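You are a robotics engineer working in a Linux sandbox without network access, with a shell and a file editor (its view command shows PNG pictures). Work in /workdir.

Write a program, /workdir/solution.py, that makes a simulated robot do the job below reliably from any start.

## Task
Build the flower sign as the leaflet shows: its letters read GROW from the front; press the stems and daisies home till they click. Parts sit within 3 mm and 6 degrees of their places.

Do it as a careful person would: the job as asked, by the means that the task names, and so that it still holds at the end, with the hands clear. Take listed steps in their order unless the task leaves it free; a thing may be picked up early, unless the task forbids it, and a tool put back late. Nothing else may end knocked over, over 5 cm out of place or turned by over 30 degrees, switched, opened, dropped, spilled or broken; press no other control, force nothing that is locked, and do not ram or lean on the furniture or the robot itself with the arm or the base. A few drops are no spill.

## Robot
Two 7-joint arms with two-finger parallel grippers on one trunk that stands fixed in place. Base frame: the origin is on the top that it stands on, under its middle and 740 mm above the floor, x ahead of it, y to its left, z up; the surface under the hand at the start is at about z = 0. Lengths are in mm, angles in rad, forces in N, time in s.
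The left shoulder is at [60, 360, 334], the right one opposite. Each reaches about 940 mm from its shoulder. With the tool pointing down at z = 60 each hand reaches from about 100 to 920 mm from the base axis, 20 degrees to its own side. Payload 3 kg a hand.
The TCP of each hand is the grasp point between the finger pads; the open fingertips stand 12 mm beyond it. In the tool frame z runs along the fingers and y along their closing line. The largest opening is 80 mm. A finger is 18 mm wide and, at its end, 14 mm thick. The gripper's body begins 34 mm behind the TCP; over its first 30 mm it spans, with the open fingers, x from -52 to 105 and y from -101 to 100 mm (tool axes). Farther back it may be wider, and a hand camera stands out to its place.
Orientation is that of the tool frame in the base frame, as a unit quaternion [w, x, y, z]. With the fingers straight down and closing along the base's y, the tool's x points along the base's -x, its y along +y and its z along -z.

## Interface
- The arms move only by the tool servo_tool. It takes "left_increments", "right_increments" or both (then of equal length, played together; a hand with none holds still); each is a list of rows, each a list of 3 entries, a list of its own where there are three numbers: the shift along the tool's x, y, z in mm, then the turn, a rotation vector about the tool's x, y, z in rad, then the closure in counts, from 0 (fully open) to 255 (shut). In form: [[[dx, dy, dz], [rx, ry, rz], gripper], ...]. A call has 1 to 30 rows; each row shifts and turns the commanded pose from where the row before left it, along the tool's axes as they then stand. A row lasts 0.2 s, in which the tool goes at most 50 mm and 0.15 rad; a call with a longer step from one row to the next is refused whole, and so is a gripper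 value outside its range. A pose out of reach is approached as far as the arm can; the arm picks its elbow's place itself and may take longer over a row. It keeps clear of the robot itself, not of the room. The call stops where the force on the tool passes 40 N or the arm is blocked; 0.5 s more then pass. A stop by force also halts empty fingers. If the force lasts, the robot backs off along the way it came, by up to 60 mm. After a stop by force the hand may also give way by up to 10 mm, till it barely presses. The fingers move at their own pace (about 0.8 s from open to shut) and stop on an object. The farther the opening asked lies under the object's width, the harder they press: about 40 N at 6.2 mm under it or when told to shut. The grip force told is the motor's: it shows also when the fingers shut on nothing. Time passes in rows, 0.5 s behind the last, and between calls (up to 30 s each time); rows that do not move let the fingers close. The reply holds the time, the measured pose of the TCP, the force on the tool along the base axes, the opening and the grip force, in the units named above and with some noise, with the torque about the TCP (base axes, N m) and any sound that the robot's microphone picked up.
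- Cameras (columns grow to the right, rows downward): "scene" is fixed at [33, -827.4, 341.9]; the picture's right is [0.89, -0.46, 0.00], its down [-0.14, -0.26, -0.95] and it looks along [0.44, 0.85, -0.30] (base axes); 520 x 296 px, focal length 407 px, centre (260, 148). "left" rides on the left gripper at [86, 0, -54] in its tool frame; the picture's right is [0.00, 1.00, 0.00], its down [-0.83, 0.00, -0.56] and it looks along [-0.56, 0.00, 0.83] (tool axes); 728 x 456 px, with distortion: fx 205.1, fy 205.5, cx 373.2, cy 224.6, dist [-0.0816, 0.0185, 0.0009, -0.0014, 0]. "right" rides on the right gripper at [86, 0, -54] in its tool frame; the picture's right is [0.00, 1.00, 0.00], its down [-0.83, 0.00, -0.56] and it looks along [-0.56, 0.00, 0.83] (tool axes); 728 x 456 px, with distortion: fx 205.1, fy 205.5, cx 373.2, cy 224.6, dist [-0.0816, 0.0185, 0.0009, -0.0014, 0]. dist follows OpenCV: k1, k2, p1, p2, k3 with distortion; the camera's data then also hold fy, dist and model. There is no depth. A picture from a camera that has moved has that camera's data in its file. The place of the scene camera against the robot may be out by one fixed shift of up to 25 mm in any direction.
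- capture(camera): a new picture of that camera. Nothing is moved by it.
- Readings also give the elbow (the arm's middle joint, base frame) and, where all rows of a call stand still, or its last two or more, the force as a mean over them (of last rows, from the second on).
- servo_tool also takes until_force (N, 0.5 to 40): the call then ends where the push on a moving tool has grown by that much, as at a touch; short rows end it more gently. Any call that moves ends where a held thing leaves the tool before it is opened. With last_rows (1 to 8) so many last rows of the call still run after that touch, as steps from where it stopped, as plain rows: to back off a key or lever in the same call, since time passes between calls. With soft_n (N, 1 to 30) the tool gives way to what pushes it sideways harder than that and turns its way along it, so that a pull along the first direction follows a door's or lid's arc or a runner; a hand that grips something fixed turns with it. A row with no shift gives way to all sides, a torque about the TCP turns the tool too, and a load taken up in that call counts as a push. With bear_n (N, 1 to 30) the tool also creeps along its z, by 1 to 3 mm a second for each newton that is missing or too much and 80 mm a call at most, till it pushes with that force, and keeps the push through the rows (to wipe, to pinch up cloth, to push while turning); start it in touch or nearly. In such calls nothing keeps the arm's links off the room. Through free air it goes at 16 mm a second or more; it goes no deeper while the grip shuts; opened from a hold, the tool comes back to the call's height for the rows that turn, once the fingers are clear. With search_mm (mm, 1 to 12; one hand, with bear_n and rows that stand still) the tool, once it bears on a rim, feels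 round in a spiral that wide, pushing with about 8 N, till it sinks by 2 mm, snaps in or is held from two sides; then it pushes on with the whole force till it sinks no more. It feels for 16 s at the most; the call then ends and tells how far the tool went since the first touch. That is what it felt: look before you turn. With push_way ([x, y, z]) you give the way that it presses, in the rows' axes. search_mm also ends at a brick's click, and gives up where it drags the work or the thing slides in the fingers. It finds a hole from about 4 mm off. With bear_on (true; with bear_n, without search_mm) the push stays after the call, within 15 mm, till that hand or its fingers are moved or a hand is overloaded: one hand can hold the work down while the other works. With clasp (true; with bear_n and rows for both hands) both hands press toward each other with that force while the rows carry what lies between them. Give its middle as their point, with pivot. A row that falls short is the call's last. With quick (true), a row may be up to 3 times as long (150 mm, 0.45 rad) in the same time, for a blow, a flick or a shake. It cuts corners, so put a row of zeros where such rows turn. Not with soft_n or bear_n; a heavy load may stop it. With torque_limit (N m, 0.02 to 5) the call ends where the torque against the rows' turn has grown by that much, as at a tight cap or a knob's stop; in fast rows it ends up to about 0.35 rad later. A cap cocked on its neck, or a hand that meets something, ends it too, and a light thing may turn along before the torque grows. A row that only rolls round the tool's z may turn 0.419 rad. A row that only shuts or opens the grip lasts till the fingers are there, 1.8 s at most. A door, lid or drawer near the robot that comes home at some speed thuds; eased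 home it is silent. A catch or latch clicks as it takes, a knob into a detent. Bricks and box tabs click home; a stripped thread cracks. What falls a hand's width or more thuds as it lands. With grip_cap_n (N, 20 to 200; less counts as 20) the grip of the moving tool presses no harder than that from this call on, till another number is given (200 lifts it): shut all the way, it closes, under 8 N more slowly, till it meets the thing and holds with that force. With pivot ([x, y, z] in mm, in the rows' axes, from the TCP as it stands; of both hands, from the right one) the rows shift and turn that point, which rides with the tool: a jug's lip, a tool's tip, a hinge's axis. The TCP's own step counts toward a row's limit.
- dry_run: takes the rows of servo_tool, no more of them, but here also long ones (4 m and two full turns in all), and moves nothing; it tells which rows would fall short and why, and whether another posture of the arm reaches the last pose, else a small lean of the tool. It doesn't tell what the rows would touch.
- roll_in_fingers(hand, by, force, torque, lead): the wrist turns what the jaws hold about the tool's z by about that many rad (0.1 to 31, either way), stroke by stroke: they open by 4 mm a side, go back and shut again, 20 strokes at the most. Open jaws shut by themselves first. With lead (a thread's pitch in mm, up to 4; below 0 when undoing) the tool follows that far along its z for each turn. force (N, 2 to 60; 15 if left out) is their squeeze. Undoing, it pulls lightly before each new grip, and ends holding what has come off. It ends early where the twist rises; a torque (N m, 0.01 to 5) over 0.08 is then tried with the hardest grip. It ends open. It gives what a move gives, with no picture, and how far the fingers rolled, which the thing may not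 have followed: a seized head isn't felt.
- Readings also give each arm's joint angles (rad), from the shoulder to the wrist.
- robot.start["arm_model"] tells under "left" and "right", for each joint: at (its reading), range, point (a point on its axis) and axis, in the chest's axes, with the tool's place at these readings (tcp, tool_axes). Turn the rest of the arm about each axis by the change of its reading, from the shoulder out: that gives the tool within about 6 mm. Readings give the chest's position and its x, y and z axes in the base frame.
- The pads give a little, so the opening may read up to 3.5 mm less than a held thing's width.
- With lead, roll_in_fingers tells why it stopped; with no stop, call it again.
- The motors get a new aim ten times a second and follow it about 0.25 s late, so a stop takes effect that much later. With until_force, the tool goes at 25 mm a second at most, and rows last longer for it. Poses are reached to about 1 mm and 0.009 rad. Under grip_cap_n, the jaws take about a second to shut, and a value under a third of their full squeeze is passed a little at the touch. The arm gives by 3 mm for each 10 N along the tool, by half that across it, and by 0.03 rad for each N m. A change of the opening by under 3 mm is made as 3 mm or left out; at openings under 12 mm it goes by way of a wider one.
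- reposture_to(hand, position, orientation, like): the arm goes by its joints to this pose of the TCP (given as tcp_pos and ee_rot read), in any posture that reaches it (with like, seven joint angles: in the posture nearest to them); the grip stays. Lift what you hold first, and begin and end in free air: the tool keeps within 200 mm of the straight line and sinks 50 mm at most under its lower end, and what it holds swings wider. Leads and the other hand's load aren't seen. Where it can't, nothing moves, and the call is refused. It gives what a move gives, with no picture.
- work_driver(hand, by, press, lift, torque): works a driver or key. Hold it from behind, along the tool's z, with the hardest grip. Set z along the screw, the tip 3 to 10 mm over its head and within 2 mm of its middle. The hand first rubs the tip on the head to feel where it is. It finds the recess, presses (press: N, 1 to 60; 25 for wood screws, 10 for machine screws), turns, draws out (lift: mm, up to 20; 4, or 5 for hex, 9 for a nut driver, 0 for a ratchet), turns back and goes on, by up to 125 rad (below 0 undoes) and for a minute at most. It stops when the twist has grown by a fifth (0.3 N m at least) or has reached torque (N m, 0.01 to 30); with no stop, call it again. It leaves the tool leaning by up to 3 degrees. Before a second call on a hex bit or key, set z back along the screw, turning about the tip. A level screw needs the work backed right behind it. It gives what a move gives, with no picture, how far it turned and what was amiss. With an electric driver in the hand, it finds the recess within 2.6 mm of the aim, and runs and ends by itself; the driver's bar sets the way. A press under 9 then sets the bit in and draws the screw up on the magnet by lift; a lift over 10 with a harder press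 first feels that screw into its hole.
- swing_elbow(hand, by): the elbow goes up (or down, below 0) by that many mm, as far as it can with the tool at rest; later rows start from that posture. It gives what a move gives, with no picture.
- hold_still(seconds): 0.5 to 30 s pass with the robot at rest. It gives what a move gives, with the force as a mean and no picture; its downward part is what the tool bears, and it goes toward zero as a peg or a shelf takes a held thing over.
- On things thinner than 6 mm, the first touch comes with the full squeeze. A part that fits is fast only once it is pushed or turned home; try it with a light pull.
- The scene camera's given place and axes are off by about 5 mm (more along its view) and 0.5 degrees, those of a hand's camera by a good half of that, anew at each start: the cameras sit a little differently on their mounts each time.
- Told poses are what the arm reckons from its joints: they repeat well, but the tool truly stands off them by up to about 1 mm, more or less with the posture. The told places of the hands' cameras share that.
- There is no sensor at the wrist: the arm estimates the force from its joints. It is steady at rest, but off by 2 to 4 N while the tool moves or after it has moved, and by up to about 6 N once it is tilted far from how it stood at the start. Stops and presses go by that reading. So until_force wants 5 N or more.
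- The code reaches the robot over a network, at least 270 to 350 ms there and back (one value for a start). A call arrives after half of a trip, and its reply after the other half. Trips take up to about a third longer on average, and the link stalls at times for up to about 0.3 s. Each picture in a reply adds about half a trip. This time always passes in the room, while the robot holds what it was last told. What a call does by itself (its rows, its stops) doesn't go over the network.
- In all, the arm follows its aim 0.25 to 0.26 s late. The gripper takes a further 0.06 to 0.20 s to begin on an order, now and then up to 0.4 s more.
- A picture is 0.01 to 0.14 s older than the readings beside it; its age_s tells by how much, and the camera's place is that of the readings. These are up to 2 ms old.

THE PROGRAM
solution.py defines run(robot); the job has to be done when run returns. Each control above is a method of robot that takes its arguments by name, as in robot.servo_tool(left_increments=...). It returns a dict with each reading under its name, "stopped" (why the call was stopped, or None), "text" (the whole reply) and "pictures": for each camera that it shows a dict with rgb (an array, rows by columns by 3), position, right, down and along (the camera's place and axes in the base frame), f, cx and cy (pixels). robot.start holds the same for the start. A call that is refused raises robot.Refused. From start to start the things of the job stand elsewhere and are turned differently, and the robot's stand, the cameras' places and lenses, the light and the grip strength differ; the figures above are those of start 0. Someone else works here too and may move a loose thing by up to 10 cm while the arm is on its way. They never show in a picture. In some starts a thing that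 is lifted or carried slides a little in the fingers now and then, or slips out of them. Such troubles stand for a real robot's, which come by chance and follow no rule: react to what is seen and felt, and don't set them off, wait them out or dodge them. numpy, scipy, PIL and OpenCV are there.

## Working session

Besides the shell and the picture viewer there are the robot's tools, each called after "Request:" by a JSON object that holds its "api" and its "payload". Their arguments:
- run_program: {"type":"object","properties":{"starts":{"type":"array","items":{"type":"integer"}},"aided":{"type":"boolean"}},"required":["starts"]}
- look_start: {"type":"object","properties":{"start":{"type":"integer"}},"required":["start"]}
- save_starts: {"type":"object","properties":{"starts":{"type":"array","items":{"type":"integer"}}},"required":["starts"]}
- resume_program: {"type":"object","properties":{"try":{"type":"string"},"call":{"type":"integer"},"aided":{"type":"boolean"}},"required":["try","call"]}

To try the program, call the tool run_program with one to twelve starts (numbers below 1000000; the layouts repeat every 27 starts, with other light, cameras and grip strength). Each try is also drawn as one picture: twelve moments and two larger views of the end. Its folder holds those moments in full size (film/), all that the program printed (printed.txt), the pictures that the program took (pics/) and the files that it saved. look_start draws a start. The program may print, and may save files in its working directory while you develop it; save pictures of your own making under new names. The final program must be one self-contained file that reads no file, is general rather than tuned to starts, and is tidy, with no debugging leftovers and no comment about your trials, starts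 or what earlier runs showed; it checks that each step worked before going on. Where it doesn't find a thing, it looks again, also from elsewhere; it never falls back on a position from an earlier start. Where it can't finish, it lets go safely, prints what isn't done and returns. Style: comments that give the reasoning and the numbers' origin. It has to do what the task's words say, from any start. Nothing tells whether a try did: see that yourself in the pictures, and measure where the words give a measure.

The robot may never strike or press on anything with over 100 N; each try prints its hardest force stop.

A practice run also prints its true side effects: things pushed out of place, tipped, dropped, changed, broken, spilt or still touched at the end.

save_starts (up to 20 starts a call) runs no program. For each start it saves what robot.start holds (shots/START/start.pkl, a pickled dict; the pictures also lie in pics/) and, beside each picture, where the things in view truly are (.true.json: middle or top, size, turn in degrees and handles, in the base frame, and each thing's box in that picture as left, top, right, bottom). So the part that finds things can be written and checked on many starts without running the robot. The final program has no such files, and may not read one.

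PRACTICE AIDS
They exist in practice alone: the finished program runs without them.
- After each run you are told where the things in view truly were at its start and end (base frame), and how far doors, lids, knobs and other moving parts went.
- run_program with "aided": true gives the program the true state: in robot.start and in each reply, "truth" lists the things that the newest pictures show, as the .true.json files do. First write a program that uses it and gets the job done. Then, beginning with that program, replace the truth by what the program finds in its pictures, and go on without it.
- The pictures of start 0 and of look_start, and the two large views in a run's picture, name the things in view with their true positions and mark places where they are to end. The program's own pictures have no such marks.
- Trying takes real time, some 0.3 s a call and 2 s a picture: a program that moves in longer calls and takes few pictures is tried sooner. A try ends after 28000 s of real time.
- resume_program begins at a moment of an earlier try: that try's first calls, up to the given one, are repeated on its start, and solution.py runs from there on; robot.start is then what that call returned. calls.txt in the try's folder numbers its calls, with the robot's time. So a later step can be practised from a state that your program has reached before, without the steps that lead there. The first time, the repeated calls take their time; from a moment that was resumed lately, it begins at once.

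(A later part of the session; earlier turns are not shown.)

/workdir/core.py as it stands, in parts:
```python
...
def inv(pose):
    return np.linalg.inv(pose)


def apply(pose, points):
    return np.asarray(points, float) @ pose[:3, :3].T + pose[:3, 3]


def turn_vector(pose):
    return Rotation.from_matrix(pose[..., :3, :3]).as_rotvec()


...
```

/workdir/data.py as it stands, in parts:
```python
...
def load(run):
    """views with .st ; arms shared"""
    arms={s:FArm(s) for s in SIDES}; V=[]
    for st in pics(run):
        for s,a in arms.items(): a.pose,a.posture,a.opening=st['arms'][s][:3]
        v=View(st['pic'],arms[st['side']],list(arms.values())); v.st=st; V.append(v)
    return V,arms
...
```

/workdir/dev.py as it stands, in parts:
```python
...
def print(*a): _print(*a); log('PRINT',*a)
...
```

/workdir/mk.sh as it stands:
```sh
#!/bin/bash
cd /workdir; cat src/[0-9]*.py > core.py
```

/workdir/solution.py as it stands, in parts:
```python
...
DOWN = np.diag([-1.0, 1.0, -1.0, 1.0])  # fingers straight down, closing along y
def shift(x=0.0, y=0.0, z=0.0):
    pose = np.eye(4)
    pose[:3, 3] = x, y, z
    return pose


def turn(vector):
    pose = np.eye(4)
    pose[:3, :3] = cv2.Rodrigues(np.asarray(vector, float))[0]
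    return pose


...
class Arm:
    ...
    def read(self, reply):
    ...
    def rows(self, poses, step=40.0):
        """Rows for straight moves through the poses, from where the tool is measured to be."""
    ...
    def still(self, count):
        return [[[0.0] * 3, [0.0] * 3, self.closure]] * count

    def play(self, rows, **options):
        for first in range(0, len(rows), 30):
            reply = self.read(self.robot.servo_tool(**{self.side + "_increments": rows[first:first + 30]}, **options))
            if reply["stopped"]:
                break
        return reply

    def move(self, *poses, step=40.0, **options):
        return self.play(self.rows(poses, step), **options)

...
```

```bash
cd /workdir; cat src/85*; cat dev.py
```

```text
# --------------------------------------------------------------------------------------------
# The job.
# --------------------------------------------------------------------------------------------

class Builder(Scout):
    def __init__(self, robot):
        super().__init__(robot)
        self.queue = []  # the order in which the parts of the present step are fitted
        self.misses = 0  # how often the part now held has failed to go in
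        self.unconfirmed = []  # parts that were felt to go home but did not show there

    def come_over(self, arm, station, opening):
        """Goes to the hover pose of a station, where fingers with this opening have room."""
        if arm.part is None and opening < arm.opening:
            arm.back_out()
            arm.grip(opening)
        self.go_to(arm, station)
        if arm.part is None:
            arm.grip(opening)
        arm.way_out = opening, arm.pose[2, 3]

    def descend(self, arm, part, work, height):
        """Goes down from the hover pose to that height over the work, if the whole way is free."""
        opening, top = arm.way_out
        way = [shift(z=up) @ work for up in np.linspace(top - work[2, 3], 0, 8)]
        if self.planner.room(arm.side, but=[part]).hand_gap(way, hand_boxes(opening)).min() < 0.3:
            raise Trouble(f"the hand has too little room with the {part.name}")
        if not arm.can_move(way[0], work):
            raise Trouble(f"the {arm.side} arm does not get down there with the {part.name}")
        arm.glide(way[0], shift(z=height) @ work)

    def take_up(self, part, take):
        arm, grasp, station = self.arms[take.side], take.grasp, take.station

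        def aim():
            self.sight.confirm(part, self.look(arm))
            return nearest(part.levelled(part.pose) @ part.spins @ grasp.pose, station.work)

        self.come_over(arm, station, opening_for(grasp))
        with self.shunning(arm, station):
            self.descend(arm, part, aim(), 25)
            arm.glide(aim())
            work = aim()
            if apart(arm.pose, work)[0] > 1.5:
                arm.glide(work)
            arm.grip(0)
            # The pads give, so the opening reads up to 3.5 mm less than the width.
            if not -5 < arm.opening - grasp.width < 2.5:
                part.lose()
                raise Trouble(f"the fingers closed to {arm.opening:.0f} mm on the {part.name}, not to {grasp.width:.0f}")
        # The pads centre and square the part; along them it stays as it was seen.
        arm.hold = twisted(twist_of(inv(arm.pose) @ work) * [1, 0, 1, 0, 1, 0]) @ inv(grasp.pose)
        arm.part, arm.clicked, self.misses = part, False, 0
        arm.back_out()

    def put_in(self, arm, spot):
        """Brings the held part down to a spot, as far as a light push takes it."""
        part = arm.part
        station = self.planner.station(arm.side, part, pose_of(spot), grasp_of(arm))
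        if station is None:
            raise Trouble(f"the {arm.side} arm cannot put the {part.name} down as it holds it")

        def aim():
            view, place = self.look(arm), spot.pose
            self.sight.measure_hold(arm, view)
            if spot.base is not None:
                self.sight.confirm(spot.base, view)
                place = self.sight.from_here(spot.base, view) @ spot.pose
                place = on_table(*place[:2, 3], heading(place), place[2, 3])
            return nearest(place @ part.spins @ inv(arm.hold), station.work)

        def height():
            return arm.pose[2, 3] - work[2, 3]

        self.come_over(arm, station, opening_for(grasp_of(arm)))
        with self.shunning(arm, station):
            self.descend(arm, part, aim(), spot.entry + 10)
            if spot.base is None:
                arm.move(shift(z=-5) @ aim(), step=4, until_force=7)
                return
            # A daisy meets its catch so soon that a miss can't be told from it: the click will tell.
            rim = max(spot.entry - 3.5, 2.5) if part.kind != "daisy" else spot.entry + 2
            for _ in range(2):
                work = aim()
                arm.glide(shift(z=spot.entry + 4) @ work)
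                arm.move(shift(z=spot.entry + 1) @ work, shift(z=-1.5) @ work, step=4, until_force=13)
                if height() < rim:
                    break
                arm.move(shift(z=3) @ arm.pose)
            else:
                arm.play(arm.still(2), bear_n=12, search_mm=4, push_way=(-arm.pose[2, :3]).tolist())
            if 2.5 < height() < rim and not part.clicks:
                arm.move(shift(z=-height() - 4) @ arm.pose, step=4, until_force=20)
            if height() > (rim if part.clicks else 3.5):
                raise Trouble(f"the {part.name} stopped {height():.0f} mm over its place")

    def press_home(self, arm):
        # Push fits take up to 30 N; the arm gives 3 mm for each 10 N, so the aim lies well below.
        for force in (22, 34):
            if not arm.clicked:
                arm.move(shift(z=-12) @ arm.pose, step=1.5, until_force=force)
        if not arm.clicked:
            raise Trouble(f"the {arm.part.name} did not click")

    def put_down(self, arm, spot):
        part = arm.part
        self.misses += 1
        arm.clicked = False
        self.put_in(arm, spot)
        if spot.is_seat and part.clicks:
            self.press_home(arm)
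        arm.give_up_part()
        part.pose, part.fitted = nearest(pose_of(spot) @ part.spins, part.pose), spot.is_seat
        arm.back_out()
        if spot.is_seat:
            self.review([part], [self.look(arm)])
        elif not part.is_upright():
            part.lose()  # it may have rolled or tipped

    def advance(self, steps):
        """Does the next piece of work that these steps need. Returns whether they are all done."""
        holder = next((arm for arm in self.arms.values() if arm.part is not None), None)
        if holder:
            self.find_again([self.kit.plinth])
            self.put_down(holder, self.planner.new_spot(holder, toward_seat=self.misses < 3))
            return False
        self.find_again([self.kit.plinth])
        pending = next(filter(None, ([part for part in step if not part.fitted] for step in steps)), None)
        if pending is None:
            self.unconfirmed = self.review(sum(steps, []), [])
            return True
        self.find_again([thing for thing in self.kit.things if thing.last_pose is not None and thing.pose is None] + pending)
        for part in pending:
            if not part.clicks and self.sight.is_seated(part, part.pose):
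                part.fitted = True
                return False
            if not part.inspected and (part.name in ("G", "R") or not part.is_upright()):
                self.inspect(part)
        self.queue = [part for part in self.queue if not part.fitted] or self.planner.order(pending)
        take = self.planner.take(self.queue[0])
        if take is None:
            raise Trouble(f"no way was found to take the {self.queue[0].name}")
        self.take_up(self.queue[0], take)
        self.put_down(self.arms[take.side], take.spot)
        return False

    def build(self):
        self.get_overview()
        for count, step in enumerate(self.kit.steps, 1):
            for _ in range(2 * len(step) + 10):
                try:
                    if self.advance(self.kit.steps[:count]):
                        break
                except (Trouble, self.robot.Refused) as trouble:
                    print("Setback:", trouble)
                    self.queue = []
            else:
                raise Trouble("there were too many setbacks")

    def clear_away(self):
        """Sets down what is still held, and raises both arms clear of everything."""
        for arm in self.arms.values():
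            with contextlib.suppress(Trouble, self.robot.Refused):
                if arm.part is not None:
                    self.put_down(arm, self.planner.new_spot(arm, toward_seat=False))
            with contextlib.suppress(Trouble, self.robot.Refused):
                if arm.part is not None:  # no proper spot: straight down till it rests on something
                    arm.way_out = opening_for(grasp_of(arm)), arm.pose[2, 3]
                    arm.move(shift(z=-arm.pose[2, 3]) @ arm.pose, step=20, until_force=7)
                    arm.give_up_part()
            arm.back_out()
        for arm in self.arms.values():
            with contextlib.suppress(Trouble, self.robot.Refused):
                self.travel(arm, raised(arm.side, FOOT[arm.side][:3, 3] + X))


def run(robot):
    builder = Builder(robot)
    try:
        builder.build()
    except (Trouble, robot.Refused) as trouble:
        print("Giving up:", trouble)
    builder.clear_away()
    missing = [part.name for part in builder.kit.parts if not part.fitted]
    print("Not in place: " + ", ".join(missing) if missing else "The sign is built.")
    if builder.unconfirmed:
        print("Felt to go home, but not seen there:", ", ".join(part.name for part in builder.unconfirmed))
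# ---- development hooks ----
import pickle, time, json, os, traceback
np.set_printoptions(precision=2,suppress=True,linewidth=220)
_LOG=open('log.txt','w'); _T0=time.time()
def log(*a): _print(*a,file=_LOG,flush=True)
_print=print
def print(*a): _print(*a); log('PRINT',*a)
class Spy:
    def __init__(s,r): s._r=r; s.start=r.start; s.Refused=r.Refused; s.n=0; s.clock=0; s.truth=r.start.get('truth'); s.npic=0; s.last=None
    def __getattr__(s,name):
        f=getattr(s._r,name)
        def g(**kw):
            s.n+=1
            short={k:(len(v) if 'increments' in k else v) for k,v in kw.items() if k not in('position','orientation','like','push_way')}
            try: d=f(**kw)
            except s.Refused as e:
                log('  #%d'%s.n,name,short,'REFUSED',str(e)[:300]); raise
            s.clock=d.get('clock',s.clock)
            if 'truth' in d: s.truth=d['truth']
            side=kw.get('hand') or ('left' if 'left_increments' in kw else 'right')
            if name=='capture': s.last=d['pictures'][kw['camera']]; return d
            if name=='hold_still' and not d.get('heard'): return d
            extra={k:(v[:250] if isinstance(v,str) else v) for k,v in d.items() if not k.startswith(('left_','right_','chest','text','truth','pictures','clock','head','stopped in','stops so')) and 'joints allow' not in k and v is not None}
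            if name=='dry_run': log('  #%d'%s.n,'dry',side[0],extra or 'ok'); return d
            q=np.array(d[side+'_joint angles'])
            log('  #%d %.1f'%(s.n,s.clock),name[:5],short,np.array(d[side+'_tcp_pos']),'F',np.array(d[side+'_contact_force']),'w',d[side+'_grip_width'],d[side+'_grasp_force'],'q',q,('dq %.2f'%np.abs(q-kw['like']).max() if 'like' in kw else ''),extra or '')
            return d
        return g
NAMES={'G':'gee letter','R':'ar letter','O':'oh letter','W':'double-u letter','plinth':'sign plinth'}
def tname(p): return NAMES.get(p.name) or {'pot':'little pot','daisy':'daisy head'}.get(getattr(p,'kind',''),p.name)
def centre(p): return np.array([0,0,14.]) if 'flower holder' in p.name else np.array([0,0,133.]) if p.name=='leaflet' else p.solids[0,:3,3]
B=None
def err(p,pose):
    if pose is None or not B.robot.truth: return ''
    c=apply(pose,centre(p)); L=[t for t in B.robot.truth if t['name']==tname(p)]
    if not L: return 'no truth'
    t=min(L,key=lambda t:norm(t['centre']-c)); dy=(np.degrees(heading(pose))-t['yaw']+180)%360-180
    return 'err %s tilt %.1f/%s'%(np.round(c-t['centre'],1),np.degrees(np.arccos(min(1,pose[2,2]))),t['tilt'])+(' dyaw %.1f'%dy if getattr(p,'kind','letter')=='letter' else '')
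def wrap(cls,name,after=None,before=None):
    old=getattr(cls,name)
    def new(self,*a,**k):
        if before: before(self,*a,**k)
        t=time.process_time(); r=old(self,*a,**k)
        if after: after(self,r,time.process_time()-t,*a,**k)
        return r
    setattr(cls,name,new)
def _look(b,v,t,arm):
    R=b.robot; n=R.npic; R.npic+=1
    st=dict(side=arm.side,pic=R.last,truth=R.truth,arms={s:dict(pose=a.pose,posture=a.posture,opening=a.opening,part=a.part and a.part.name,hold=a.hold,mount=a.mount,camera_error=a.camera_error,cast=a.cast) for s,a in b.arms.items()},
            poses={t.name:t.pose for t in b.kit.things},fitted=[p.name for p in b.kit.parts if p.fitted])
    pickle.dump(st,open('view%03d.pkl'%n,'wb')); log('  #%d view%03d'%(R.n,n),arm.side)
wrap(Scout,'look',_look)
wrap(Sight,'refit',lambda s,r,t,th,views:log('   refit',th.name,'m %.2f n %d'%(r.match,r.length),'moved',np.round(apply(r.pose,th.shape.middle)-th.middle(),1),err(th,r.pose)))
wrap(Sight,'find',lambda s,r,t,th,*a:log('   find',th.name,'m %.2f n %d %.1fs'%(r.match,r.length,t),r.pose is not None and r.pose[:3,3].round(),err(th,r.pose)))
wrap(Sight,'from_here',lambda s,r,t,th,v:log('   here',th.name,np.round(twist_of(inv(th.pose)@r)*[1,1,1,57,57,57],2)))
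wrap(Sight,'fit_at_seat',lambda s,r,t,p,v:log('   seat',p.name,'m %.2f n %d'%(r.match,r.length),np.round(twist_of(inv(s.kit.plinth.pose@p.seat)@r.pose)*[1,1,1,57,57,57],1),s.is_seated(p,r.pose)))
_H=[None]; _FITS=[]; _fit=fit
def fit(*a,**k):
    r=_fit(*a,**k); _FITS.append(r.match); return r
def _mh0(s,arm,v): _H[0]=arm.hold; _FITS.clear()
def _mh(s,r,t,arm,v):
    d=twist_of(arm.hold@inv(_H[0]))*[1,1,1,57,57,57]; log('   hold',arm.part.name,r,'m',np.round(_FITS[:6],2),'foot moved',np.round(arm.hold[:3,3]-_H[0][:3,3],1),'pitch %.1f'%d[4],err(arm.part,arm.pose@arm.hold))
wrap(Sight,'measure_hold',_mh,_mh0)
wrap(Scout,'inspect',lambda s,r,t,p:log('   inspected',p.name,np.round(_FITS[:12],2),err(p,p.pose)),lambda s,p:(log('INSPECT',p.name),_FITS.clear()))
wrap(Scout,'review',lambda s,r,t,*a:r and log('DOUBTED',[p.name for p in r]),lambda s,ps,v:log('REVIEW',[p.name for p in ps] if len(ps)<2 else len(ps)))
wrap(Scout,'get_overview',lambda s,r,t:log('OVERVIEW %.0fs'%t,'missing',[p.name for p in s.kit.things if p.pose is None],'bare',len(s.planner.bare_table),'cam',[np.round(twist_of(a.camera_error)*[1,1,1,57,57,57],1) for a in s.arms.values()]))
wrap(Planner,'order',lambda s,r,t,ps:log('ORDER',[p.name for p in r],'%.0fs'%t))
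def desc(t): return '%s%s%.0f%s cost %.1f'%(t.side[0],'w' if t.grasp.width>50 else '',np.degrees(np.arcsin(t.grasp.pose[2,0])),'@' if abs(t.grasp.pose[0,3])>9 else '',t.cost)
wrap(Builder,'take_up',None,lambda s,p,t:log('=== TAKE',p.name,desc(t),'' if t.spot.is_seat else 'RELAY','real %.0f'%(time.time()-_T0)))
wrap(Builder,'put_down',lambda s,r,t,a,spot:log('=== DONE'),lambda s,a,spot:log('=== PUT',a.part.name,'seat' if spot.is_seat else ('spot',spot.base and spot.base.name,spot.pose[:3,3])))
_move=Arm.move
def _mv(self,*poses,**k):
    r=_move(self,*poses,**k)
    if k.get('until_force')==13: log('LEFT',self.part.name,'%.1f'%(self.pose[2,3]-poses[-1][2,3]-1.5),'of',self.part.entry,r.get('heard') or '')
    if k.get('until_force',0)>19: log('PRESS',k['until_force'],r.get('heard') or '')
    return r
Arm.move=_mv
_init=Builder.__init__
def _bi(self,robot):
    global B
    B=self; _init(self,robot)
Builder.__init__=_bi
_run=run
def run(robot):
    robot=Spy(robot); pickle.dump(robot.start,open('start.pkl','wb'))
    try: _run(robot)
    except Exception: log(traceback.format_exc()); raise
    log('END real %.0f cpu %.0f clock %.0f calls %d pics %d'%(time.time()-_T0,time.process_time(),robot.clock,robot.n,robot.npic))
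```

```bash
cd /workdir; cp -r src src_bak2; cat > e10.py <<'EOF'
import pickle
np.set_printoptions(precision=2,suppress=True,linewidth=220)
def run(robot):
    rng=np.random.default_rng(1); out=[]
    for side,pose in (('left',shift(450,200,200)@turn(0.3*Z)@turn(0.4*Y)@DOWN),('right',shift(300,-130,200)@turn(1.2*Z)@DOWN)):
        arm=Arm(robot,side); arm.read(robot.hold_still(seconds=0.5))
        arm.move(pose); arm.read(robot.hold_still(seconds=1))
        cmd=arm.pose.copy(); base=cmd.copy()
        def go(target,step,tag,extra=0,**o):
            nonlocal cmd
            real=arm.pose; arm.pose=cmd; rows=arm.rows([target],step); arm.pose=real
            r=arm.play(rows+arm.still(extra),**o); cmd=target
            out.append((side,tag,cmd.copy(),arm.pose.copy(),r[side+'_contact_force'],arm.posture,r['stopped']))
        for k in range(14):
            d=shift(*rng.normal(size=2)*1.0)
            go(d@base,4,'up')
            if k%2: go(d@base,4,'still')
            go(shift(z=-5)@d@base,1.01,'down',**({'until_force':7} if k>6 else {}))
            if k%3==0:
                r=arm.read(robot.hold_still(seconds=1)); out.append((side,'hold',cmd.copy(),arm.pose.copy(),r[side+'_contact_force'],arm.posture,None))
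        for k in range(8):
            go(shift(x=0.3)@cmd,4,'x+.3')
        for k in range(8):
            go(shift(x=-0.3)@cmd,4,'x-.3')
        for k in range(6):
            go(shift(z=-2)@cmd,1.01,'z-2')
    pickle.dump(out,open('wob.pkl','wb'))
EOF
cat src/[0-6]*.py e10.py > solution.py; python3 -m py_compile solution.py; ls runs | tail -3
```

```text
024_start74
024_start77
024_start78
```

Request:
{"api": "run_program", "payload": {"starts": [0], "aided": true}}

```text
start 0: the program ran to its end; ended at 176 s after 130 calls; force stops 1, the hardest at 59 N; side effects: none; picture: runs/025_start0/film.png
truly, at the start (base frame, mm): sign plinth middle [200.0, 52.0, 14.0], turned -94.0 degrees; gee letter middle [383.0, 225.0, 53.0], turned 92.0 degrees; ar letter middle [313.0, 224.0, 53.0], turned -88.0 degrees; oh letter middle [310.0, 319.0, 53.0], turned -88.0 degrees; double-u letter middle [380.0, 318.0, 53.0], turned -88.0 degrees; little pot middle [517.0, -256.0, 14.0], turned 56.0 degrees; little pot middle [390.0, -140.0, 14.0], turned -157.0 degrees; long stem middle [360.0, -305.0, 75.0], turned -90.0 degrees; daisy head middle [317.0, -392.0, 9.0], turned 162.0 degrees; short stem middle [360.0, -225.0, 57.0], turned -90.0 degrees; daisy head middle [237.0, -282.0, 9.0], turned -95.0 degrees; leaflet middle [557.0, 9.0, 133.0], turned -91.0 degrees; flower holder middle [320.0, -265.0, 14.0], turned -90.0 degrees; letter holder middle [347.0, 273.0, 11.0], turned -88.0 degrees; pencil middle [600.0, -500.0, 4.0], turned -50.0 degrees
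truly, at the end (base frame, mm): sign plinth middle [171.0, 52.0, 14.0], turned -85.0 degrees; gee letter middle [301.0, 232.0, 53.0], turned 66.0 degrees; ar letter middle [238.0, 259.0, 53.0], turned -114.0 degrees; oh letter middle [277.0, 345.0, 53.0], turned -114.0 degrees; double-u letter middle [339.0, 314.0, 53.0], turned -114.0 degrees; little pot middle [517.0, -256.0, 14.0], turned 56.0 degrees; little pot middle [390.0, -140.0, 14.0], turned -157.0 degrees; long stem middle [360.0, -305.0, 75.0], turned -90.0 degrees; daisy head middle [317.0, -392.0, 9.0], turned 162.0 degrees; short stem middle [360.0, -225.0, 57.0], turned -90.0 degrees; daisy head middle [237.0, -282.0, 9.0], turned -95.0 degrees; leaflet middle [466.0, 37.0, 133.0], turned -74.0 degrees; flower holder middle [320.0, -265.0, 14.0], turned -90.0 degrees; letter holder middle [289.0, 289.0, 11.0], turned -114.0 degrees
```

```bash
cd /workdir; ./mk.sh; cat > t42.py <<'EOF'
from core import *
import pickle,sys
np.set_printoptions(precision=2,suppress=True,linewidth=220)
out=pickle.load(open(sys.argv[1]+'/wob.pkl','rb'))
for side,tag,cmd,pose,F,q,st in out:
    if side in sys.argv[2]: print(side[0],'%-6s'%tag,'tcp',pose[:3,3]-cmd[:3,3],'rot',turn_vector(pose@inv(cmd))*57,'foot',apply(pose,[0,0,77])-apply(cmd,[0,0,77]),'F',np.array(F),st or '')
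EOF
python3 t42.py runs/025_start0 right
```

```text
r up     tcp [ 0.39  0.68 -0.1 ] rot [ 0. -0. -0.] foot [ 0.39  0.68 -0.1 ] F [ 1.7  1.8 -0.6] 
r down   tcp [0.29 0.58 0.  ] rot [ 0. -0. -0.] foot [0.29 0.58 0.  ] F [1.7 1.4 0.2] 
r hold   tcp [0.29 0.68 0.1 ] rot [ 0. -0. -0.] foot [0.29 0.68 0.1 ] F [1.6 1.6 0.2] 
r up     tcp [0.18 0.71 0.2 ] rot [-0.09 -0.06 -0.  ] foot [0.27 0.58 0.2 ] F [0.5 1.5 0.4] 
r still  tcp [-0.02  0.71  0.  ] rot [ 0. -0. -0.] foot [-0.02  0.71  0.  ] F [0.6 1.5 0.4] 
r down   tcp [-0.02  0.71 -0.2 ] rot [-0.09 -0.06 -0.  ] foot [ 0.07  0.58 -0.2 ] F [ 1.7  0.7 -0.4] 
r up     tcp [ 0.28  0.36 -0.7 ] rot [-0.09 -0.06 -0.  ] foot [ 0.36  0.23 -0.7 ] F [ 0.9  0.3 -0.2] 
r down   tcp [0.38 0.26 0.3 ] rot [ 0. -0. -0.] foot [0.38 0.26 0.3 ] F [ 0.2  0.3 -0.4] 
r up     tcp [0.05 1.24 0.2 ] rot [-0.09 -0.06 -0.  ] foot [0.14 1.11 0.2 ] F [-0.2  0.9 -0.9] 
r still  tcp [-0.05  1.14  0.  ] rot [ 0. -0. -0.] foot [-0.05  1.14  0.  ] F [-0.3  0.9 -0.8] 
r down   tcp [0.05 1.14 0.  ] rot [ 0. -0. -0.] foot [0.05 1.14 0.  ] F [-0.3 -0.1  0.5] 
r hold   tcp [0.05 1.14 0.1 ] rot [ 0. -0. -0.] foot [0.05 1.14 0.1 ] F [-0.1 -0.1  0.5] 
r up     tcp [-0.19  1.25 -0.2 ] rot [-0.09 -0.06 -0.  ] foot [-0.1   1.12 -0.2 ] F [ 0.3 -0.4 -0.2] 
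r down   tcp [-0.39  0.65 -0.2 ] rot [ 0. -0. -0.] foot [-0.39  0.65 -0.2 ] F [ 1.1  0.6 -0.2] 
r up     tcp [-0.27  0.39 -0.1 ] rot [-0.09 -0.06 -0.  ] foot [-0.18  0.26 -0.1 ] F [ 0.7  1.1 -1. ] 
r still  tcp [-0.27  0.29 -0.3 ] rot [ 0. -0. -0.] foot [-0.27  0.29 -0.3 ] F [ 0.7  1.  -1. ] 
r down   tcp [-0.27  0.49 -0.1 ] rot [ 0. -0. -0.] foot [-0.27  0.49 -0.1 ] F [ 0.5  0.9 -0.2] 
r up     tcp [-0.17  0.58 -0.4 ] rot [-0.09 -0.06 -0.  ] foot [-0.09  0.46 -0.4 ] F [0.5 0.9 0.4] 
r down   tcp [-0.07  0.88 -0.1 ] rot [ 0. -0. -0.] foot [-0.07  0.88 -0.1 ] F [ 0.2  0.5 -0.2] 
r hold   tcp [-0.07  0.88  0.  ] rot [ 0. -0. -0.] foot [-0.07  0.88  0.  ] F [ 0.1  0.5 -0.2] 
r up     tcp [ 0.07  0.14 -0.4 ] rot [-0.09 -0.06 -0.  ] foot [ 0.16  0.02 -0.4 ] F [-0.7  0.5 -0.4] 
r still  tcp [-0.03  0.14 -0.5 ] rot [ 0. -0. -0.] foot [-0.03  0.14 -0.5 ] F [-0.7  0.5 -0.4] 
r down   tcp [0.17 0.64 0.  ] rot [ 0. -0. -0.] foot [0.17 0.64 0.  ] F [-0.4  0.7 -0.5] 
r up     tcp [-0.3  0.6 -0.4] rot [-0.09 -0.06  0.09] foot [-0.22  0.48 -0.4 ] F [0.1 0.1 0. ] 
r down   tcp [-0.   0.7 -0.2] rot [ 0. -0. -0.] foot [-0.   0.7 -0.2] F [0.5 0.7 1.2] 
r up     tcp [-0.04  1.11 -0.5 ] rot [-0.09 -0.06 -0.  ] foot [ 0.05  0.98 -0.5 ] F [0.2 0.5 0.5] 
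r still  tcp [-0.14  1.11 -0.7 ] rot [ 0. -0. -0.] foot [-0.14  1.11 -0.7 ] F [0.3 0.6 0.4] 
r down   tcp [ 0.16  0.81 -0.3 ] rot [ 0. -0. -0.] foot [ 0.16  0.81 -0.3 ] F [1.6 0.2 0.8] 
r hold   tcp [ 0.06  0.81 -0.2 ] rot [ 0. -0. -0.] foot [ 0.06  0.81 -0.2 ] F [1.6 0.3 0.7] 
r up     tcp [ 0.51  1.01 -0.4 ] rot [-0.09 -0.06 -0.  ] foot [ 0.59  0.88 -0.4 ] F [ 0.5 -0.5 -0.3] 
r down   tcp [ 0.51  1.11 -0.1 ] rot [-0.09 -0.06 -0.  ] foot [ 0.59  0.98 -0.1 ] F [ 0.8  0.1 -0.9] 
r up     tcp [-0.02  1.22 -0.1 ] rot [-0.09 -0.06 -0.  ] foot [ 0.07  1.09 -0.1 ] F [ 0.4 -0.5 -0.4] 
r still  tcp [-0.12  1.12 -0.3 ] rot [ 0. -0. -0.] foot [-0.12  1.12 -0.3 ] F [ 0.4 -0.5 -0.3] 
r down   tcp [ 0.58  0.82 -0.5 ] rot [-0.09 -0.06  0.09] foot [ 0.67  0.69 -0.5 ] F [-0.1 -0.8 -0.4] 
r up     tcp [0.37 1.1  0.  ] rot [-0.09 -0.06  0.09] foot [ 0.45  0.97 -0.  ] F [-0.1 -0.9 -0.5] 
r down   tcp [0.47 0.9  0.1 ] rot [-0.09 -0.06  0.09] foot [0.55 0.77 0.1 ] F [-0.2 -0.8 -1.3] 
r hold   tcp [0.47 0.9  0.2 ] rot [-0.09 -0.06  0.09] foot [0.55 0.77 0.2 ] F [-0.1 -0.7 -1.4] 
r up     tcp [ 0.02  1.17 -0.2 ] rot [-0.09 -0.06  0.09] foot [ 0.11  1.04 -0.2 ] F [ 0.2 -0.4 -1.1] 
r still  tcp [ 0.02  1.07 -0.3 ] rot [-0.09 -0.06  0.09] foot [ 0.11  0.94 -0.3 ] F [ 0.2 -0.4 -1.2] 
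r down   tcp [-0.08  1.17 -0.3 ] rot [-0.09 -0.06  0.09] foot [ 0.01  1.04 -0.3 ] F [-0.2 -0.4  0.6] 
r x+.3   tcp [ 0.42  0.97 -0.4 ] rot [-0.09 -0.06  0.09] foot [ 0.51  0.84 -0.4 ] F [-0.3 -0.4  0.2] 
r x+.3   tcp [-0.18  1.07 -0.4 ] rot [-0.09 -0.06  0.09] foot [-0.09  0.94 -0.4 ] F [-0.2 -0.3  0.1] 
r x+.3   tcp [ 0.62  0.57 -0.3 ] rot [-0.09 -0.06  0.09] foot [ 0.71  0.44 -0.3 ] F [-0.4  0.   0.2] 
r x+.3   tcp [ 0.32  0.57 -0.4 ] rot [-0.09 -0.06  0.09] foot [ 0.41  0.44 -0.4 ] F [-0.6 -0.1  0.1] 
r x+.3   tcp [ 0.02  0.57 -0.4 ] rot [-0.09 -0.06  0.09] foot [ 0.11  0.44 -0.4 ] F [-0.4  0.   0.1] 
r x+.3   tcp [-0.28  0.57 -0.4 ] rot [-0.09 -0.06  0.09] foot [-0.19  0.44 -0.4 ] F [-0.5 -0.1  0.2] 
r x+.3   tcp [ 0.62  1.27 -0.4 ] rot [-0.09 -0.06  0.09] foot [ 0.71  1.14 -0.4 ] F [-0.5  0.1  0.2] 
r x+.3   tcp [ 0.22  1.27 -0.4 ] rot [-0.09 -0.06  0.09] foot [ 0.31  1.14 -0.4 ] F [-0.4  0.2  0.1] 
r x-.3   tcp [ 0.52  1.27 -0.4 ] rot [-0.09 -0.06  0.09] foot [ 0.61  1.14 -0.4 ] F [-0.4  0.2  0.1] 
r x-.3   tcp [ 0.82  1.27 -0.4 ] rot [-0.09 -0.06  0.09] foot [ 0.91  1.14 -0.4 ] F [-0.3  0.1  0.1] 
r x-.3   tcp [ 0.32  1.57 -0.4 ] rot [-0.09 -0.06  0.09] foot [ 0.41  1.44 -0.4 ] F [0.2 0.8 0. ] 
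r x-.3   tcp [ 0.32  0.57 -0.5 ] rot [-0.09 -0.06  0.09] foot [ 0.41  0.44 -0.5 ] F [-0.2  0.7 -0.2] 
r x-.3   tcp [ 0.72  0.67 -0.4 ] rot [-0.09 -0.06  0.09] foot [ 0.81  0.54 -0.4 ] F [-0.2  0.7 -0.1] 
r x-.3   tcp [ 1.02  0.57 -0.5 ] rot [-0.09 -0.06  0.09] foot [ 1.11  0.44 -0.5 ] F [ 0.   0.8 -0.2] 
r x-.3   tcp [ 0.02  1.07 -0.5 ] rot [-0.09 -0.06  0.09] foot [ 0.11  0.94 -0.5 ] F [ 0.1  0.5 -0.1] 
r x-.3   tcp [ 0.42  1.07 -0.5 ] rot [-0.09 -0.06  0.09] foot [ 0.51  0.94 -0.5 ] F [ 0.1  0.4 -0.1] 
r z-2    tcp [0.42 0.97 0.3 ] rot [-0.09 -0.06  0.09] foot [0.51 0.84 0.3 ] F [ 0.2  0.8 -0.4] 
r z-2    tcp [0.32 1.07 0.4 ] rot [-0.09 -0.06  0.09] foot [0.41 0.94 0.4 ] F [ 0.1  0.3 -1.2] 
r z-2    tcp [0.32 0.97 0.  ] rot [-0.09 -0.06  0.09] foot [ 0.41  0.84 -0.  ] F [ 0.4  0.  -0.7] 
r z-2    tcp [ 0.32  1.17 -0.1 ] rot [-0.09 -0.06  0.09] foot [ 0.41  1.04 -0.1 ] F [ 0.2  0.4 -1.2] 
r z-2    tcp [ 0.32  1.17 -0.2 ] rot [-0.09 -0.06  0.09] foot [ 0.41  1.04 -0.2 ] F [ 0.7  0.  -1. ] 
r z-2    tcp [ 0.32  0.97 -0.1 ] rot [-0.09 -0.06  0.09] foot [ 0.41  0.84 -0.1 ] F [ 0.3  0.3 -0.4] 
```

```bash
cd /workdir; for r in runs/024_* runs/02[0-2]_*; do [ -f $r/log.txt ] && { echo -n "$r: "; awk '/^=== PUT .* daisy/{f=1; printf "\n   %s ",$3} /^=== (DONE|TAKE)/{f=0} f&&/^(LEFT|PRESS)/{sub(/(white|purple) daisy /,""); printf "%s | ",$0} f&&/until_force.: (13|22|34)/{match($0,/\] F/); split(substr($0,1,RSTART),a," "); z=a[length(a)]; match($0,/ w [0-9.]+/); printf "(z%s%s) ",z,substr($0,RSTART,RLENGTH)}' $r/log.txt; echo; }; done | cut -c1-260 | grep -v '^$' | head -70
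```

```text
runs/024_start27: 
   white 
   white (z152.7] w 45.0) LEFT 0.5 of 8.0 snap | 
   purple (z] w 43.7) LEFT 0.8 of 8.0 snap | 
runs/024_start55: 
runs/024_start57: 
runs/024_start58: 
   purple (z123.2] w 44.8) LEFT 4.2 of 8.0  | (z118.1] w 44.7) PRESS 22 snap | 
   white (z152.9] w 44.9) LEFT -0.3 of 8.0 snap | 
runs/024_start60: 
   purple (z125.8] w 44.2) LEFT 5.5 of 8.0  | (z119.1] w 44.2) PRESS 22  | (z109.3] w 43.8) PRESS 34  | 
   purple (z118.5] w 43.8) LEFT -1.8 of 8.0  | (z116.7] w 43.8) PRESS 22  | (z] w 43.8) PRESS 34  | 
   purple (z118.7] w 43.8) LEFT -1.6 of 8.0  | (z111.9] w 43.8) PRESS 22  | (z107.5] w 43.8) PRESS 34  | 
   purple 
   purple (z121.3] w 44.2) LEFT 2.3 of 8.0 snap | 
   white (z159.6] w 43.8) LEFT 7.5 of 8.0  | (z156.7] w 44.2) PRESS 22  | (z136.3] w 7.0) 
   white (z157.7] w 44.2) LEFT 4.5 of 8.0  | (z155.3] w 44.2) PRESS 22  | (z151.8] w 44.5) PRESS 34  | 
   white (z150.7] w 44.5) LEFT 1.9 of 8.0  | (z143.5] w 33.0) PRESS 22 snap | 
runs/024_start61: 
runs/024_start69: 
   white (z] w 43.9) LEFT 3.6 of 8.0  | (z152.9] w 44.3) PRESS 22 snap | 
   purple (z119.1] w 45.0) LEFT 0.7 of 8.0 snap | 
runs/024_start71: 
   purple (z118.4] w 44.4) LEFT 0.9 of 8.0 snap | 
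   white (z153.9] w 44.4) LEFT 1.2 of 8.0 snap | 
runs/024_start72: 
   white (z154.3] w 43.9) LEFT -0.1 of 8.0 snap | 
   purple (z] w 43.6) LEFT 3.6 of 8.0  | (z115.8] w 43.6) PRESS 22 snap | 
runs/024_start74: 
   white (z] w 43.8) LEFT 2.0 of 8.0 snap | 
   purple (z118.9] w 44.4) LEFT 0.6 of 8.0 snap | 
runs/024_start77: 
runs/024_start78: 
   purple (z118.1] w 43.8) LEFT 0.0 of 8.0 snap | 
   white (z160.8] w 44.4) LEFT 8.0 of 8.0  | (z160.5] w 44.4) PRESS 22  | (z152.2] w 43.8) PRESS 34  | 
   white (z158.7] w 43.8) LEFT 5.9 of 8.0  | (z159.2] w 43.8) PRESS 22  | (z158.7] w 43.8) PRESS 34  | 
   white (z] w 43.8) LEFT 5.2 of 8.0  | (z159.7] w 43.8) PRESS 22  | (z159.5] w 43.8) PRESS 34  | 
   white 
   white (z156.7] w 44.4) LEFT 3.5 of 8.0  | (z151.5] w 44.4) PRESS 22 snap | 
runs/020_start34: 
runs/020_start35: 
runs/020_start39: 
runs/020_start42: 
runs/020_start44: 
runs/020_start46: 
runs/020_start48: 
runs/020_start49: 
runs/020_start50: 
runs/020_start51: 
runs/020_start52: 
runs/020_start53: 
runs/021_start27: 
runs/021_start28: 
runs/021_start29: 
runs/021_start30: 
runs/022_start27: 
runs/022_start29: 
   white (z152.8] w 44.3) LEFT 1.0 of 8.0 snap | 
   purple (z119.2] w 44.3) LEFT 1.0 of 8.0 snap | 
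```

```bash
cd /workdir; for s in 60 78 58 72; do echo "== $s"; awk '/^=== TAKE .* daisy/{f=1} f&&/^(===|LEFT|PRESS|   hold|PRINT|   refit .* daisy)/{print}' runs/024_start$s/log.txt | cut -c1-170 | awk '/^PRINT/{n++} n<1||/TAKE/{print} /TAKE/{n=0}' | head -34; done
```

```text
== 60
=== TAKE purple daisy l15 cost 2.3  real 842
   refit purple daisy m 0.55 n 105 moved [-0.1  0.7 -0. ] err [-0.2  0.4  0. ] tilt 0.2/0
   refit purple daisy m 0.57 n 100 moved [-0.  0. -0.] err [-0.3  0.5  0. ] tilt 0.1/0
   refit purple daisy m 0.53 n 93 moved [-0.7 -0.3 -0. ] err [-0.9  0.2 -0. ] tilt 0.1/0
=== PUT purple daisy seat
   hold purple daisy True m [0.55 0.5  0.5  0.55 0.5  0.5 ] foot moved [0.1 0.1 0.3] pitch 0.3 err [-0.5 -0.5  1.4] tilt 0.4/0
   hold purple daisy True m [0.55 0.54 0.51 0.55 0.55 0.51] foot moved [-0.1 -0.   0. ] pitch 0.1 err [-1.  -0.6  1.3] tilt 0.1/0
LEFT purple daisy 5.5 of 8.0 
PRESS 22 
PRESS 34 
=== TAKE purple daisy l30 cost 2.0  real 1104
   refit purple daisy m 0.11 n 110 moved [ 1.9 -1.3  0. ] err [ -1.1  -1.3 -12.7] tilt 0.0/90
=== TAKE purple daisy l75 cost 3.8  real 1156
   refit purple daisy m 0.53 n 97 moved [ 0.3 -0.5  0. ] err [0.2 0.1 0.8] tilt 89.1/90
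   refit purple daisy m 0.55 n 108 moved [ 0.4 -0.  -0.1] err [0.6 0.1 0.7] tilt 89.4/90
   refit purple daisy m 0.66 n 112 moved [-0.2 -0.1 -0.1] err [ 0.5 -0.   0.6] tilt 89.6/90
=== PUT purple daisy seat
   hold purple daisy True m [0.51 0.33 0.47 0.51 0.47 0.54] foot moved [ 0.1  0.1 -0.3] pitch 0.0 err [0.4 0.9 0.5] tilt 0.0/1
   hold purple daisy True m [0.51 0.36 0.46 0.52 0.49 0.52] foot moved [ 0.1 -0.   0. ] pitch 0.0 err [0.4 0.2 0.5] tilt 0.0/1
LEFT purple daisy 2.3 of 8.0 snap
=== DONE
=== TAKE white daisy r0 cost 0.6  real 1235
   refit white daisy m 0.68 n 105 moved [-0.   0.1  0. ] err [ 0.2 -0.4  0.2] tilt 0.2/0
   refit white daisy m 0.67 n 93 moved [ 0.  -0.7  0. ] err [ 0.2 -1.   0.3] tilt 0.2/0
   refit white daisy m 0.52 n 87 moved [-0.3 -0.2  0. ] err [-0.  -1.2  0.3] tilt 0.1/0
=== PUT white daisy seat
   hold white daisy True m [0.31 0.29 0.3  0.29 0.3  0.28] foot moved [-0.   0.  -0.1] pitch -0.0 err [-0.1 -1.2  1.2] tilt 0.1/0
   hold white daisy True m [0.31 0.31 0.3  0.32 0.31 0.3 ] foot moved [ 0.1 -0.  -0. ] pitch 0.1 err [-0.8 -0.6  1.4] tilt 0.1/0
LEFT white daisy 7.5 of 8.0 
PRESS 22 
=== TAKE white daisy l0 cost 0.7  real 1330
   refit white daisy m 0.63 n 99 moved [-1.1  0.9 -0. ] err [-1.6  1.4  0.2] tilt 0.2/0
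   refit white daisy m 0.51 n 95 moved [ 0.  -0.1  0. ] err [-1.5  1.3  0.2] tilt 0.1/0
   refit white daisy m 0.32 n 93 moved [-0.6  0.  -0. ] err [-2.2  1.3  0.2] tilt 0.3/0
== 78
=== TAKE purple daisy l0 cost 1.2  real 920
   refit purple daisy m 0.56 n 97 moved [-0.2 -0.5 -0. ] err [ 0.  -1.1  0.3] tilt 0.4/0
   refit purple daisy m 0.52 n 94 moved [ 0.  -0.3  0. ] err [ 0.  -1.5  0.3] tilt 0.3/0
   refit purple daisy m 0.45 n 92 moved [ 0.1 -0.5 -0. ] err [ 0.2 -2.   0.3] tilt 0.3/0
=== PUT purple daisy seat
   hold purple daisy True m [0.16 0.49 0.47 0.17 0.49 0.48] foot moved [ 0.1 -0.1  0.3] pitch 0.7 err [ 0.7 -1.5  0.6] tilt 0.7/0
   hold purple daisy True m [0.5  0.49 0.48 0.49 0.5  0.49] foot moved [ 0.1 -0.   0. ] pitch 0.3 err [ 0.1 -1.5  0.5] tilt 0.5/1
LEFT purple daisy 0.0 of 8.0 snap
=== DONE
=== TAKE white daisy l0 cost 0.7  real 1035
   refit white daisy m 0.69 n 98 moved [ 0.3 -0.3  0. ] err [ 0.2 -0.6  0.2] tilt 0.3/0
   refit white daisy m 0.66 n 94 moved [0.1 0.1 0. ] err [ 0.3 -0.5  0.2] tilt 0.3/0
   refit white daisy m 0.46 n 92 moved [ 0.5 -0.3 -0. ] err [ 0.8 -0.8  0.2] tilt 0.2/0
=== PUT white daisy seat
   hold white daisy True m [0.09 0.28 0.28 0.12 0.28 0.3 ] foot moved [ 0.1 -0.  -0.1] pitch 0.2 err [ 0.9 -1.1  0.8] tilt 0.3/1
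   hold white daisy False m [0.21 0.2  0.22 0.21 0.2  0.21] foot moved [0. 0. 0.] pitch 0.0 err [ 0.5 -1.5  0.9] tilt 0.3/1
LEFT white daisy 8.0 of 8.0 
PRESS 22 
PRESS 34 
=== TAKE white daisy l0 cost 0.5  real 1245
   refit white daisy m 0.57 n 100 moved [4.3 7.7 0. ] err [ 0.3 -0.3  0.3] tilt 0.1/0
=== TAKE white daisy l0 cost 0.6  real 1263
   refit white daisy m 0.61 n 101 moved [-0.3 -0.5  0. ] err [-0.5 -2.   0.2] tilt 0.2/0
   refit white daisy m 0.56 n 96 moved [-0.1 -0.4  0. ] err [-0.6 -2.4  0.2] tilt 0.2/0
   refit white daisy m 0.37 n 93 moved [ 0.2 -0.1  0. ] err [-0.5 -2.5  0.3] tilt 0.1/0
=== PUT white daisy seat
   hold white daisy True m [0.24 0.25 0.24 0.25 0.26 0.25] foot moved [-0.1  0.1 -0. ] pitch -0.2 err [-2.3  0.5  0.1] tilt 0.3/1
   hold white daisy True m [0.26 0.26 0.27 0.26 0.28 0.27] foot moved [-0.1 -0.   0. ] pitch 0.1 err [-1.9 -0.3  0.5] tilt 0.4/1
LEFT white daisy 3.5 of 8.0 
PRESS 22 snap
=== DONE
== 58
=== TAKE purple daisy r30 cost 2.5  real 775
   refit purple daisy m 0.49 n 111 moved [ 1.2 -0.2 -0. ] err [-0.  -0.3  0.2] tilt 0.1/0
   refit purple daisy m 0.48 n 109 moved [0.2 0.1 0. ] err [ 0.2 -0.2  0.2] tilt 0.1/0
   refit purple daisy m 0.51 n 104 moved [-0.4  0.2  0.1] err [-0.2 -0.1  0.3] tilt 0.1/0
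=== PUT purple daisy seat
   hold purple daisy True m [0.56 0.56 0.56 0.56 0.56 0.57] foot moved [ 0.1  0.  -0.2] pitch -0.0 err [-0.3  0.3  1.1] tilt 0.3/0
   hold purple daisy True m [0.56 0.54 0.55 0.56 0.55 0.56] foot moved [ 0.2 -0.  -0.1] pitch -0.1 err [-0.3 -0.5  1.4] tilt 0.3/0
LEFT purple daisy 4.2 of 8.0 
PRESS 22 snap
=== DONE
=== TAKE white daisy l0 cost 0.8  real 864
   refit white daisy m 0.74 n 103 moved [ 0.9  0.7 -0. ] err [-0.   0.4  0.2] tilt 0.2/0
   refit white daisy m 0.71 n 94 moved [0.2 0.2 0. ] err [0.2 0.7 0.2] tilt 0.1/0
   refit white daisy m 0.57 n 89 moved [-0.1 -0.1  0.1] err [0.1 0.5 0.3] tilt 0.2/0
=== PUT white daisy seat
   hold white daisy True m [0.44 0.43 0.43 0.43 0.43 0.43] foot moved [ 0.  -0.  -0.2] pitch -0.0 err [-0.   0.3  0.8] tilt 0.2/1
   hold white daisy True m [0.44 0.44 0.43 0.43 0.43 0.42] foot moved [ 0.1 -0.  -0.1] pitch -0.1 err [-0.3  0.8  0. ] tilt 0.2/1
LEFT white daisy -0.3 of 8.0 snap
=== DONE
== 72
=== TAKE white daisy l30 cost 2.0  real 1365
   refit white daisy m 0.69 n 109 moved [ 0.1 -0.3  0. ] err [-0.2 -0.1  0.2] tilt 0.2/0
   refit white daisy m 0.70 n 106 moved [0. 0. 0.] err [-0.2 -0.1  0.3] tilt 0.3/0
   refit white daisy m 0.60 n 104 moved [-0.1  0.2  0.1] err [-0.3  0.1  0.3] tilt 0.5/0
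=== PUT white daisy seat
   hold white daisy True m [0.54 0.54 0.55 0.55 0.55 0.55] foot moved [ 0.1  0.1 -0.3] pitch -0.3 err [ 0.3 -0.3  0.8] tilt 0.3/1
   hold white daisy True m [0.54 0.54 0.55 0.54 0.54 0.55] foot moved [ 0.1  0.  -0.1] pitch -0.1 err [-0.7 -0.4  1.6] tilt 0.2/1
LEFT white daisy -0.1 of 8.0 snap
=== DONE
=== TAKE purple daisy r0 cost 0.7  real 1423
   refit purple daisy m 0.44 n 98 moved [ 0.2 -0.3  0. ] err [-0.1  0.1  0.2] tilt 0.2/0
   refit purple daisy m 0.45 n 94 moved [0.  0.  0.1] err [-0.1  0.1  0.3] tilt 0.3/0
   refit purple daisy m 0.47 n 91 moved [-0.3 -0.2  0. ] err [-0.4 -0.1  0.3] tilt 0.1/0
=== PUT purple daisy seat
   hold purple daisy True m [0.5  0.51 0.5  0.51 0.51 0.5 ] foot moved [ 0.1  0.  -0. ] pitch 0.3 err [-0.5 -0.7  1.2] tilt 0.5/0
   hold purple daisy True m [0.5  0.48 0.48 0.48 0.49 0.52] foot moved [ 0.1 -0.  -0.1] pitch 0.2 err [-0.2 -1.   1.2] tilt 0.3/0
LEFT purple daisy 3.6 of 8.0 
PRESS 22 snap
=== DONE
```

```bash
cd /workdir; grep -n -B3 'hold white daisy' runs/024_start78/log.txt | grep -E 'view|hold' | cut -c1-120 | head -8; grep -n -B3 'hold white daisy' runs/024_start60/log.txt | grep -E 'view|hold' | cut -c1-120| head -4; cat rp.py; cat ms.py
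```

```text
566-  #417 view081 left
567:   hold white daisy True m [0.09 0.28 0.28 0.12 0.28 0.3 ] foot moved [ 0.1 -0.  -0.1] pitch 0.2 err [ 0.9 -1.1  0.8
572-  #421 view082 left
573:   hold white daisy False m [0.21 0.2  0.22 0.21 0.2  0.21] foot moved [0. 0. 0.] pitch 0.0 err [ 0.5 -1.5  0.9] til
587-  #429 view083 left
588:   hold white daisy False m [0.09 0.09 0.08 0.09 0.12 0.13] foot moved [0. 0. 0.] pitch 0.0 err [-1.   0.6 -3. ] til
593-  #433 view084 left
594:   hold white daisy False m [0.08 0.06 0.07 0.11 0.1  0.08] foot moved [0. 0. 0.] pitch 0.0 err [-0.8  0.6 -2. ] til
638-  #473 view087 right
639:   hold white daisy True m [0.31 0.29 0.3  0.29 0.3  0.28] foot moved [-0.   0.  -0.1] pitch -0.0 err [-0.1 -1.2  1.
644-  #477 view088 right
645:   hold white daisy True m [0.31 0.31 0.3  0.32 0.31 0.3 ] foot moved [ 0.1 -0.  -0. ] pitch 0.1 err [-0.8 -0.6  1.4
"""offline replay of dev runs"""
import pickle,glob,time,sys,os
exec(''.join(open(f).read() for f in sorted(glob.glob('/workdir/src/[0-9]*.py'))))
np.set_printoptions(precision=2,suppress=True,linewidth=200)
class FakeRobot:
    class Refused(Exception): pass
def builder(run):
    r=FakeRobot(); r.start=pickle.load(open(f'/workdir/runs/{run}/start.pkl','rb')); b=Builder(r); b.run=run; b.planner.unseen=[]; return b
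def restore(b,n,poses=True):
    st=pickle.load(open(f'/workdir/runs/{b.run}/view%03d.pkl'%n,'rb')); T={t.name:t for t in b.kit.things}
    for s,a in b.arms.items():
        for k,v in st['arms'][s].items(): setattr(a,k,v)
        a.part=a.part and T[a.part]
    if poses:
        for t in b.kit.things: t.pose=st['poses'][t.name]
        for p in b.kit.parts: p.fitted=p.name in st['fitted']
    v=View(st['pic'],b.arms[st['side']],b.sight.arms); v.st=st; v.n=n; return v
def nviews(run): return len(glob.glob(f'/workdir/runs/{run}/view*.pkl'))
def thing(b,name): return [t for t in b.kit.things if t.name.startswith(name)][0]
def desc(t): return '%s%s%.0f%s %.1f'%(t.side[0],'w' if t.grasp.width>50 else '',np.degrees(np.arcsin(t.grasp.pose[2,0])),'@' if abs(t.grasp.pose[0,3])>9 else '',t.cost)
def sheet(ims,cols,name):
    h=max(i.shape[0] for i in ims); w=max(i.shape[1] for i in ims)
    ims=[cv2.copyMakeBorder(i,0,h-i.shape[0],0,w-i.shape[1],0) for i in ims]; ims+=[np.zeros_like(ims[0])]*(-len(ims)%cols)
    cv2.imwrite('/workdir/v/'+name+'.png',np.vstack([np.hstack(ims[i:i+cols]) for i in range(0,len(ims),cols)]))
def draw(view,L=(),crop=None,zoom=1):
    im=view.rgb[:,:,::-1].astype(np.uint8); x0,y0,x1,y1=crop or (0,0,728,456)
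    im=cv2.resize(im[y0:y1,x0:x1],None,fx=zoom,fy=zoom,interpolation=cv2.INTER_CUBIC)
    for px,col in L:
        for u in px: cv2.circle(im,(int(((u[0]-x0+.5)*zoom-.5)*8),int(((u[1]-y0+.5)*zoom-.5)*8)),5,col,-1,cv2.LINE_AA,3)
    return im
def around(view,pt,half):
    c=view.pixels(np.array(pt)[None])[0]; x=int(np.clip(c[0]-half,0,728-2*half)); y=int(np.clip(c[1]-half,0,456-2*half)); return x,y,x+2*half,y+2*half
def overlay(v,shape,pose,solids,half=60,zoom=4,reach=3,crop=None):
    l=lines_of(shape,pose,v,solids); L=[]
    if len(l.points):
        px=v.pixels(apply(pose,l.points)); m,pl=find_edges(l,pose,reach); q=px+m[:,None]*l.across
        L=[(px,(0,255,0)),(q[pl>.25],(0,0,255)),(q[pl<=.25],(255,255,0))]
    return draw(v,L,crop or around(v,apply(pose,shape.middle),half),zoom)
import sys,cv2,numpy as np,glob
run=sys.argv[1]; names=sys.argv[3:]; cols=int(sys.argv[2])
ims=[]
for n in names:
    f=glob.glob(f'runs/{run}/pics/{int(n):03d}_*.png')[0]
    im=cv2.imread(f); im=cv2.resize(im,(728,456)); cv2.putText(im,n,(5,25),0,0.9,(0,255,255),2); ims.append(im)
while len(ims)%cols: ims.append(ims[0]*0)
cv2.imwrite('v/ms.png',np.vstack([np.hstack(ims[i:i+cols]) for i in range(0,len(ims),cols)]))
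```

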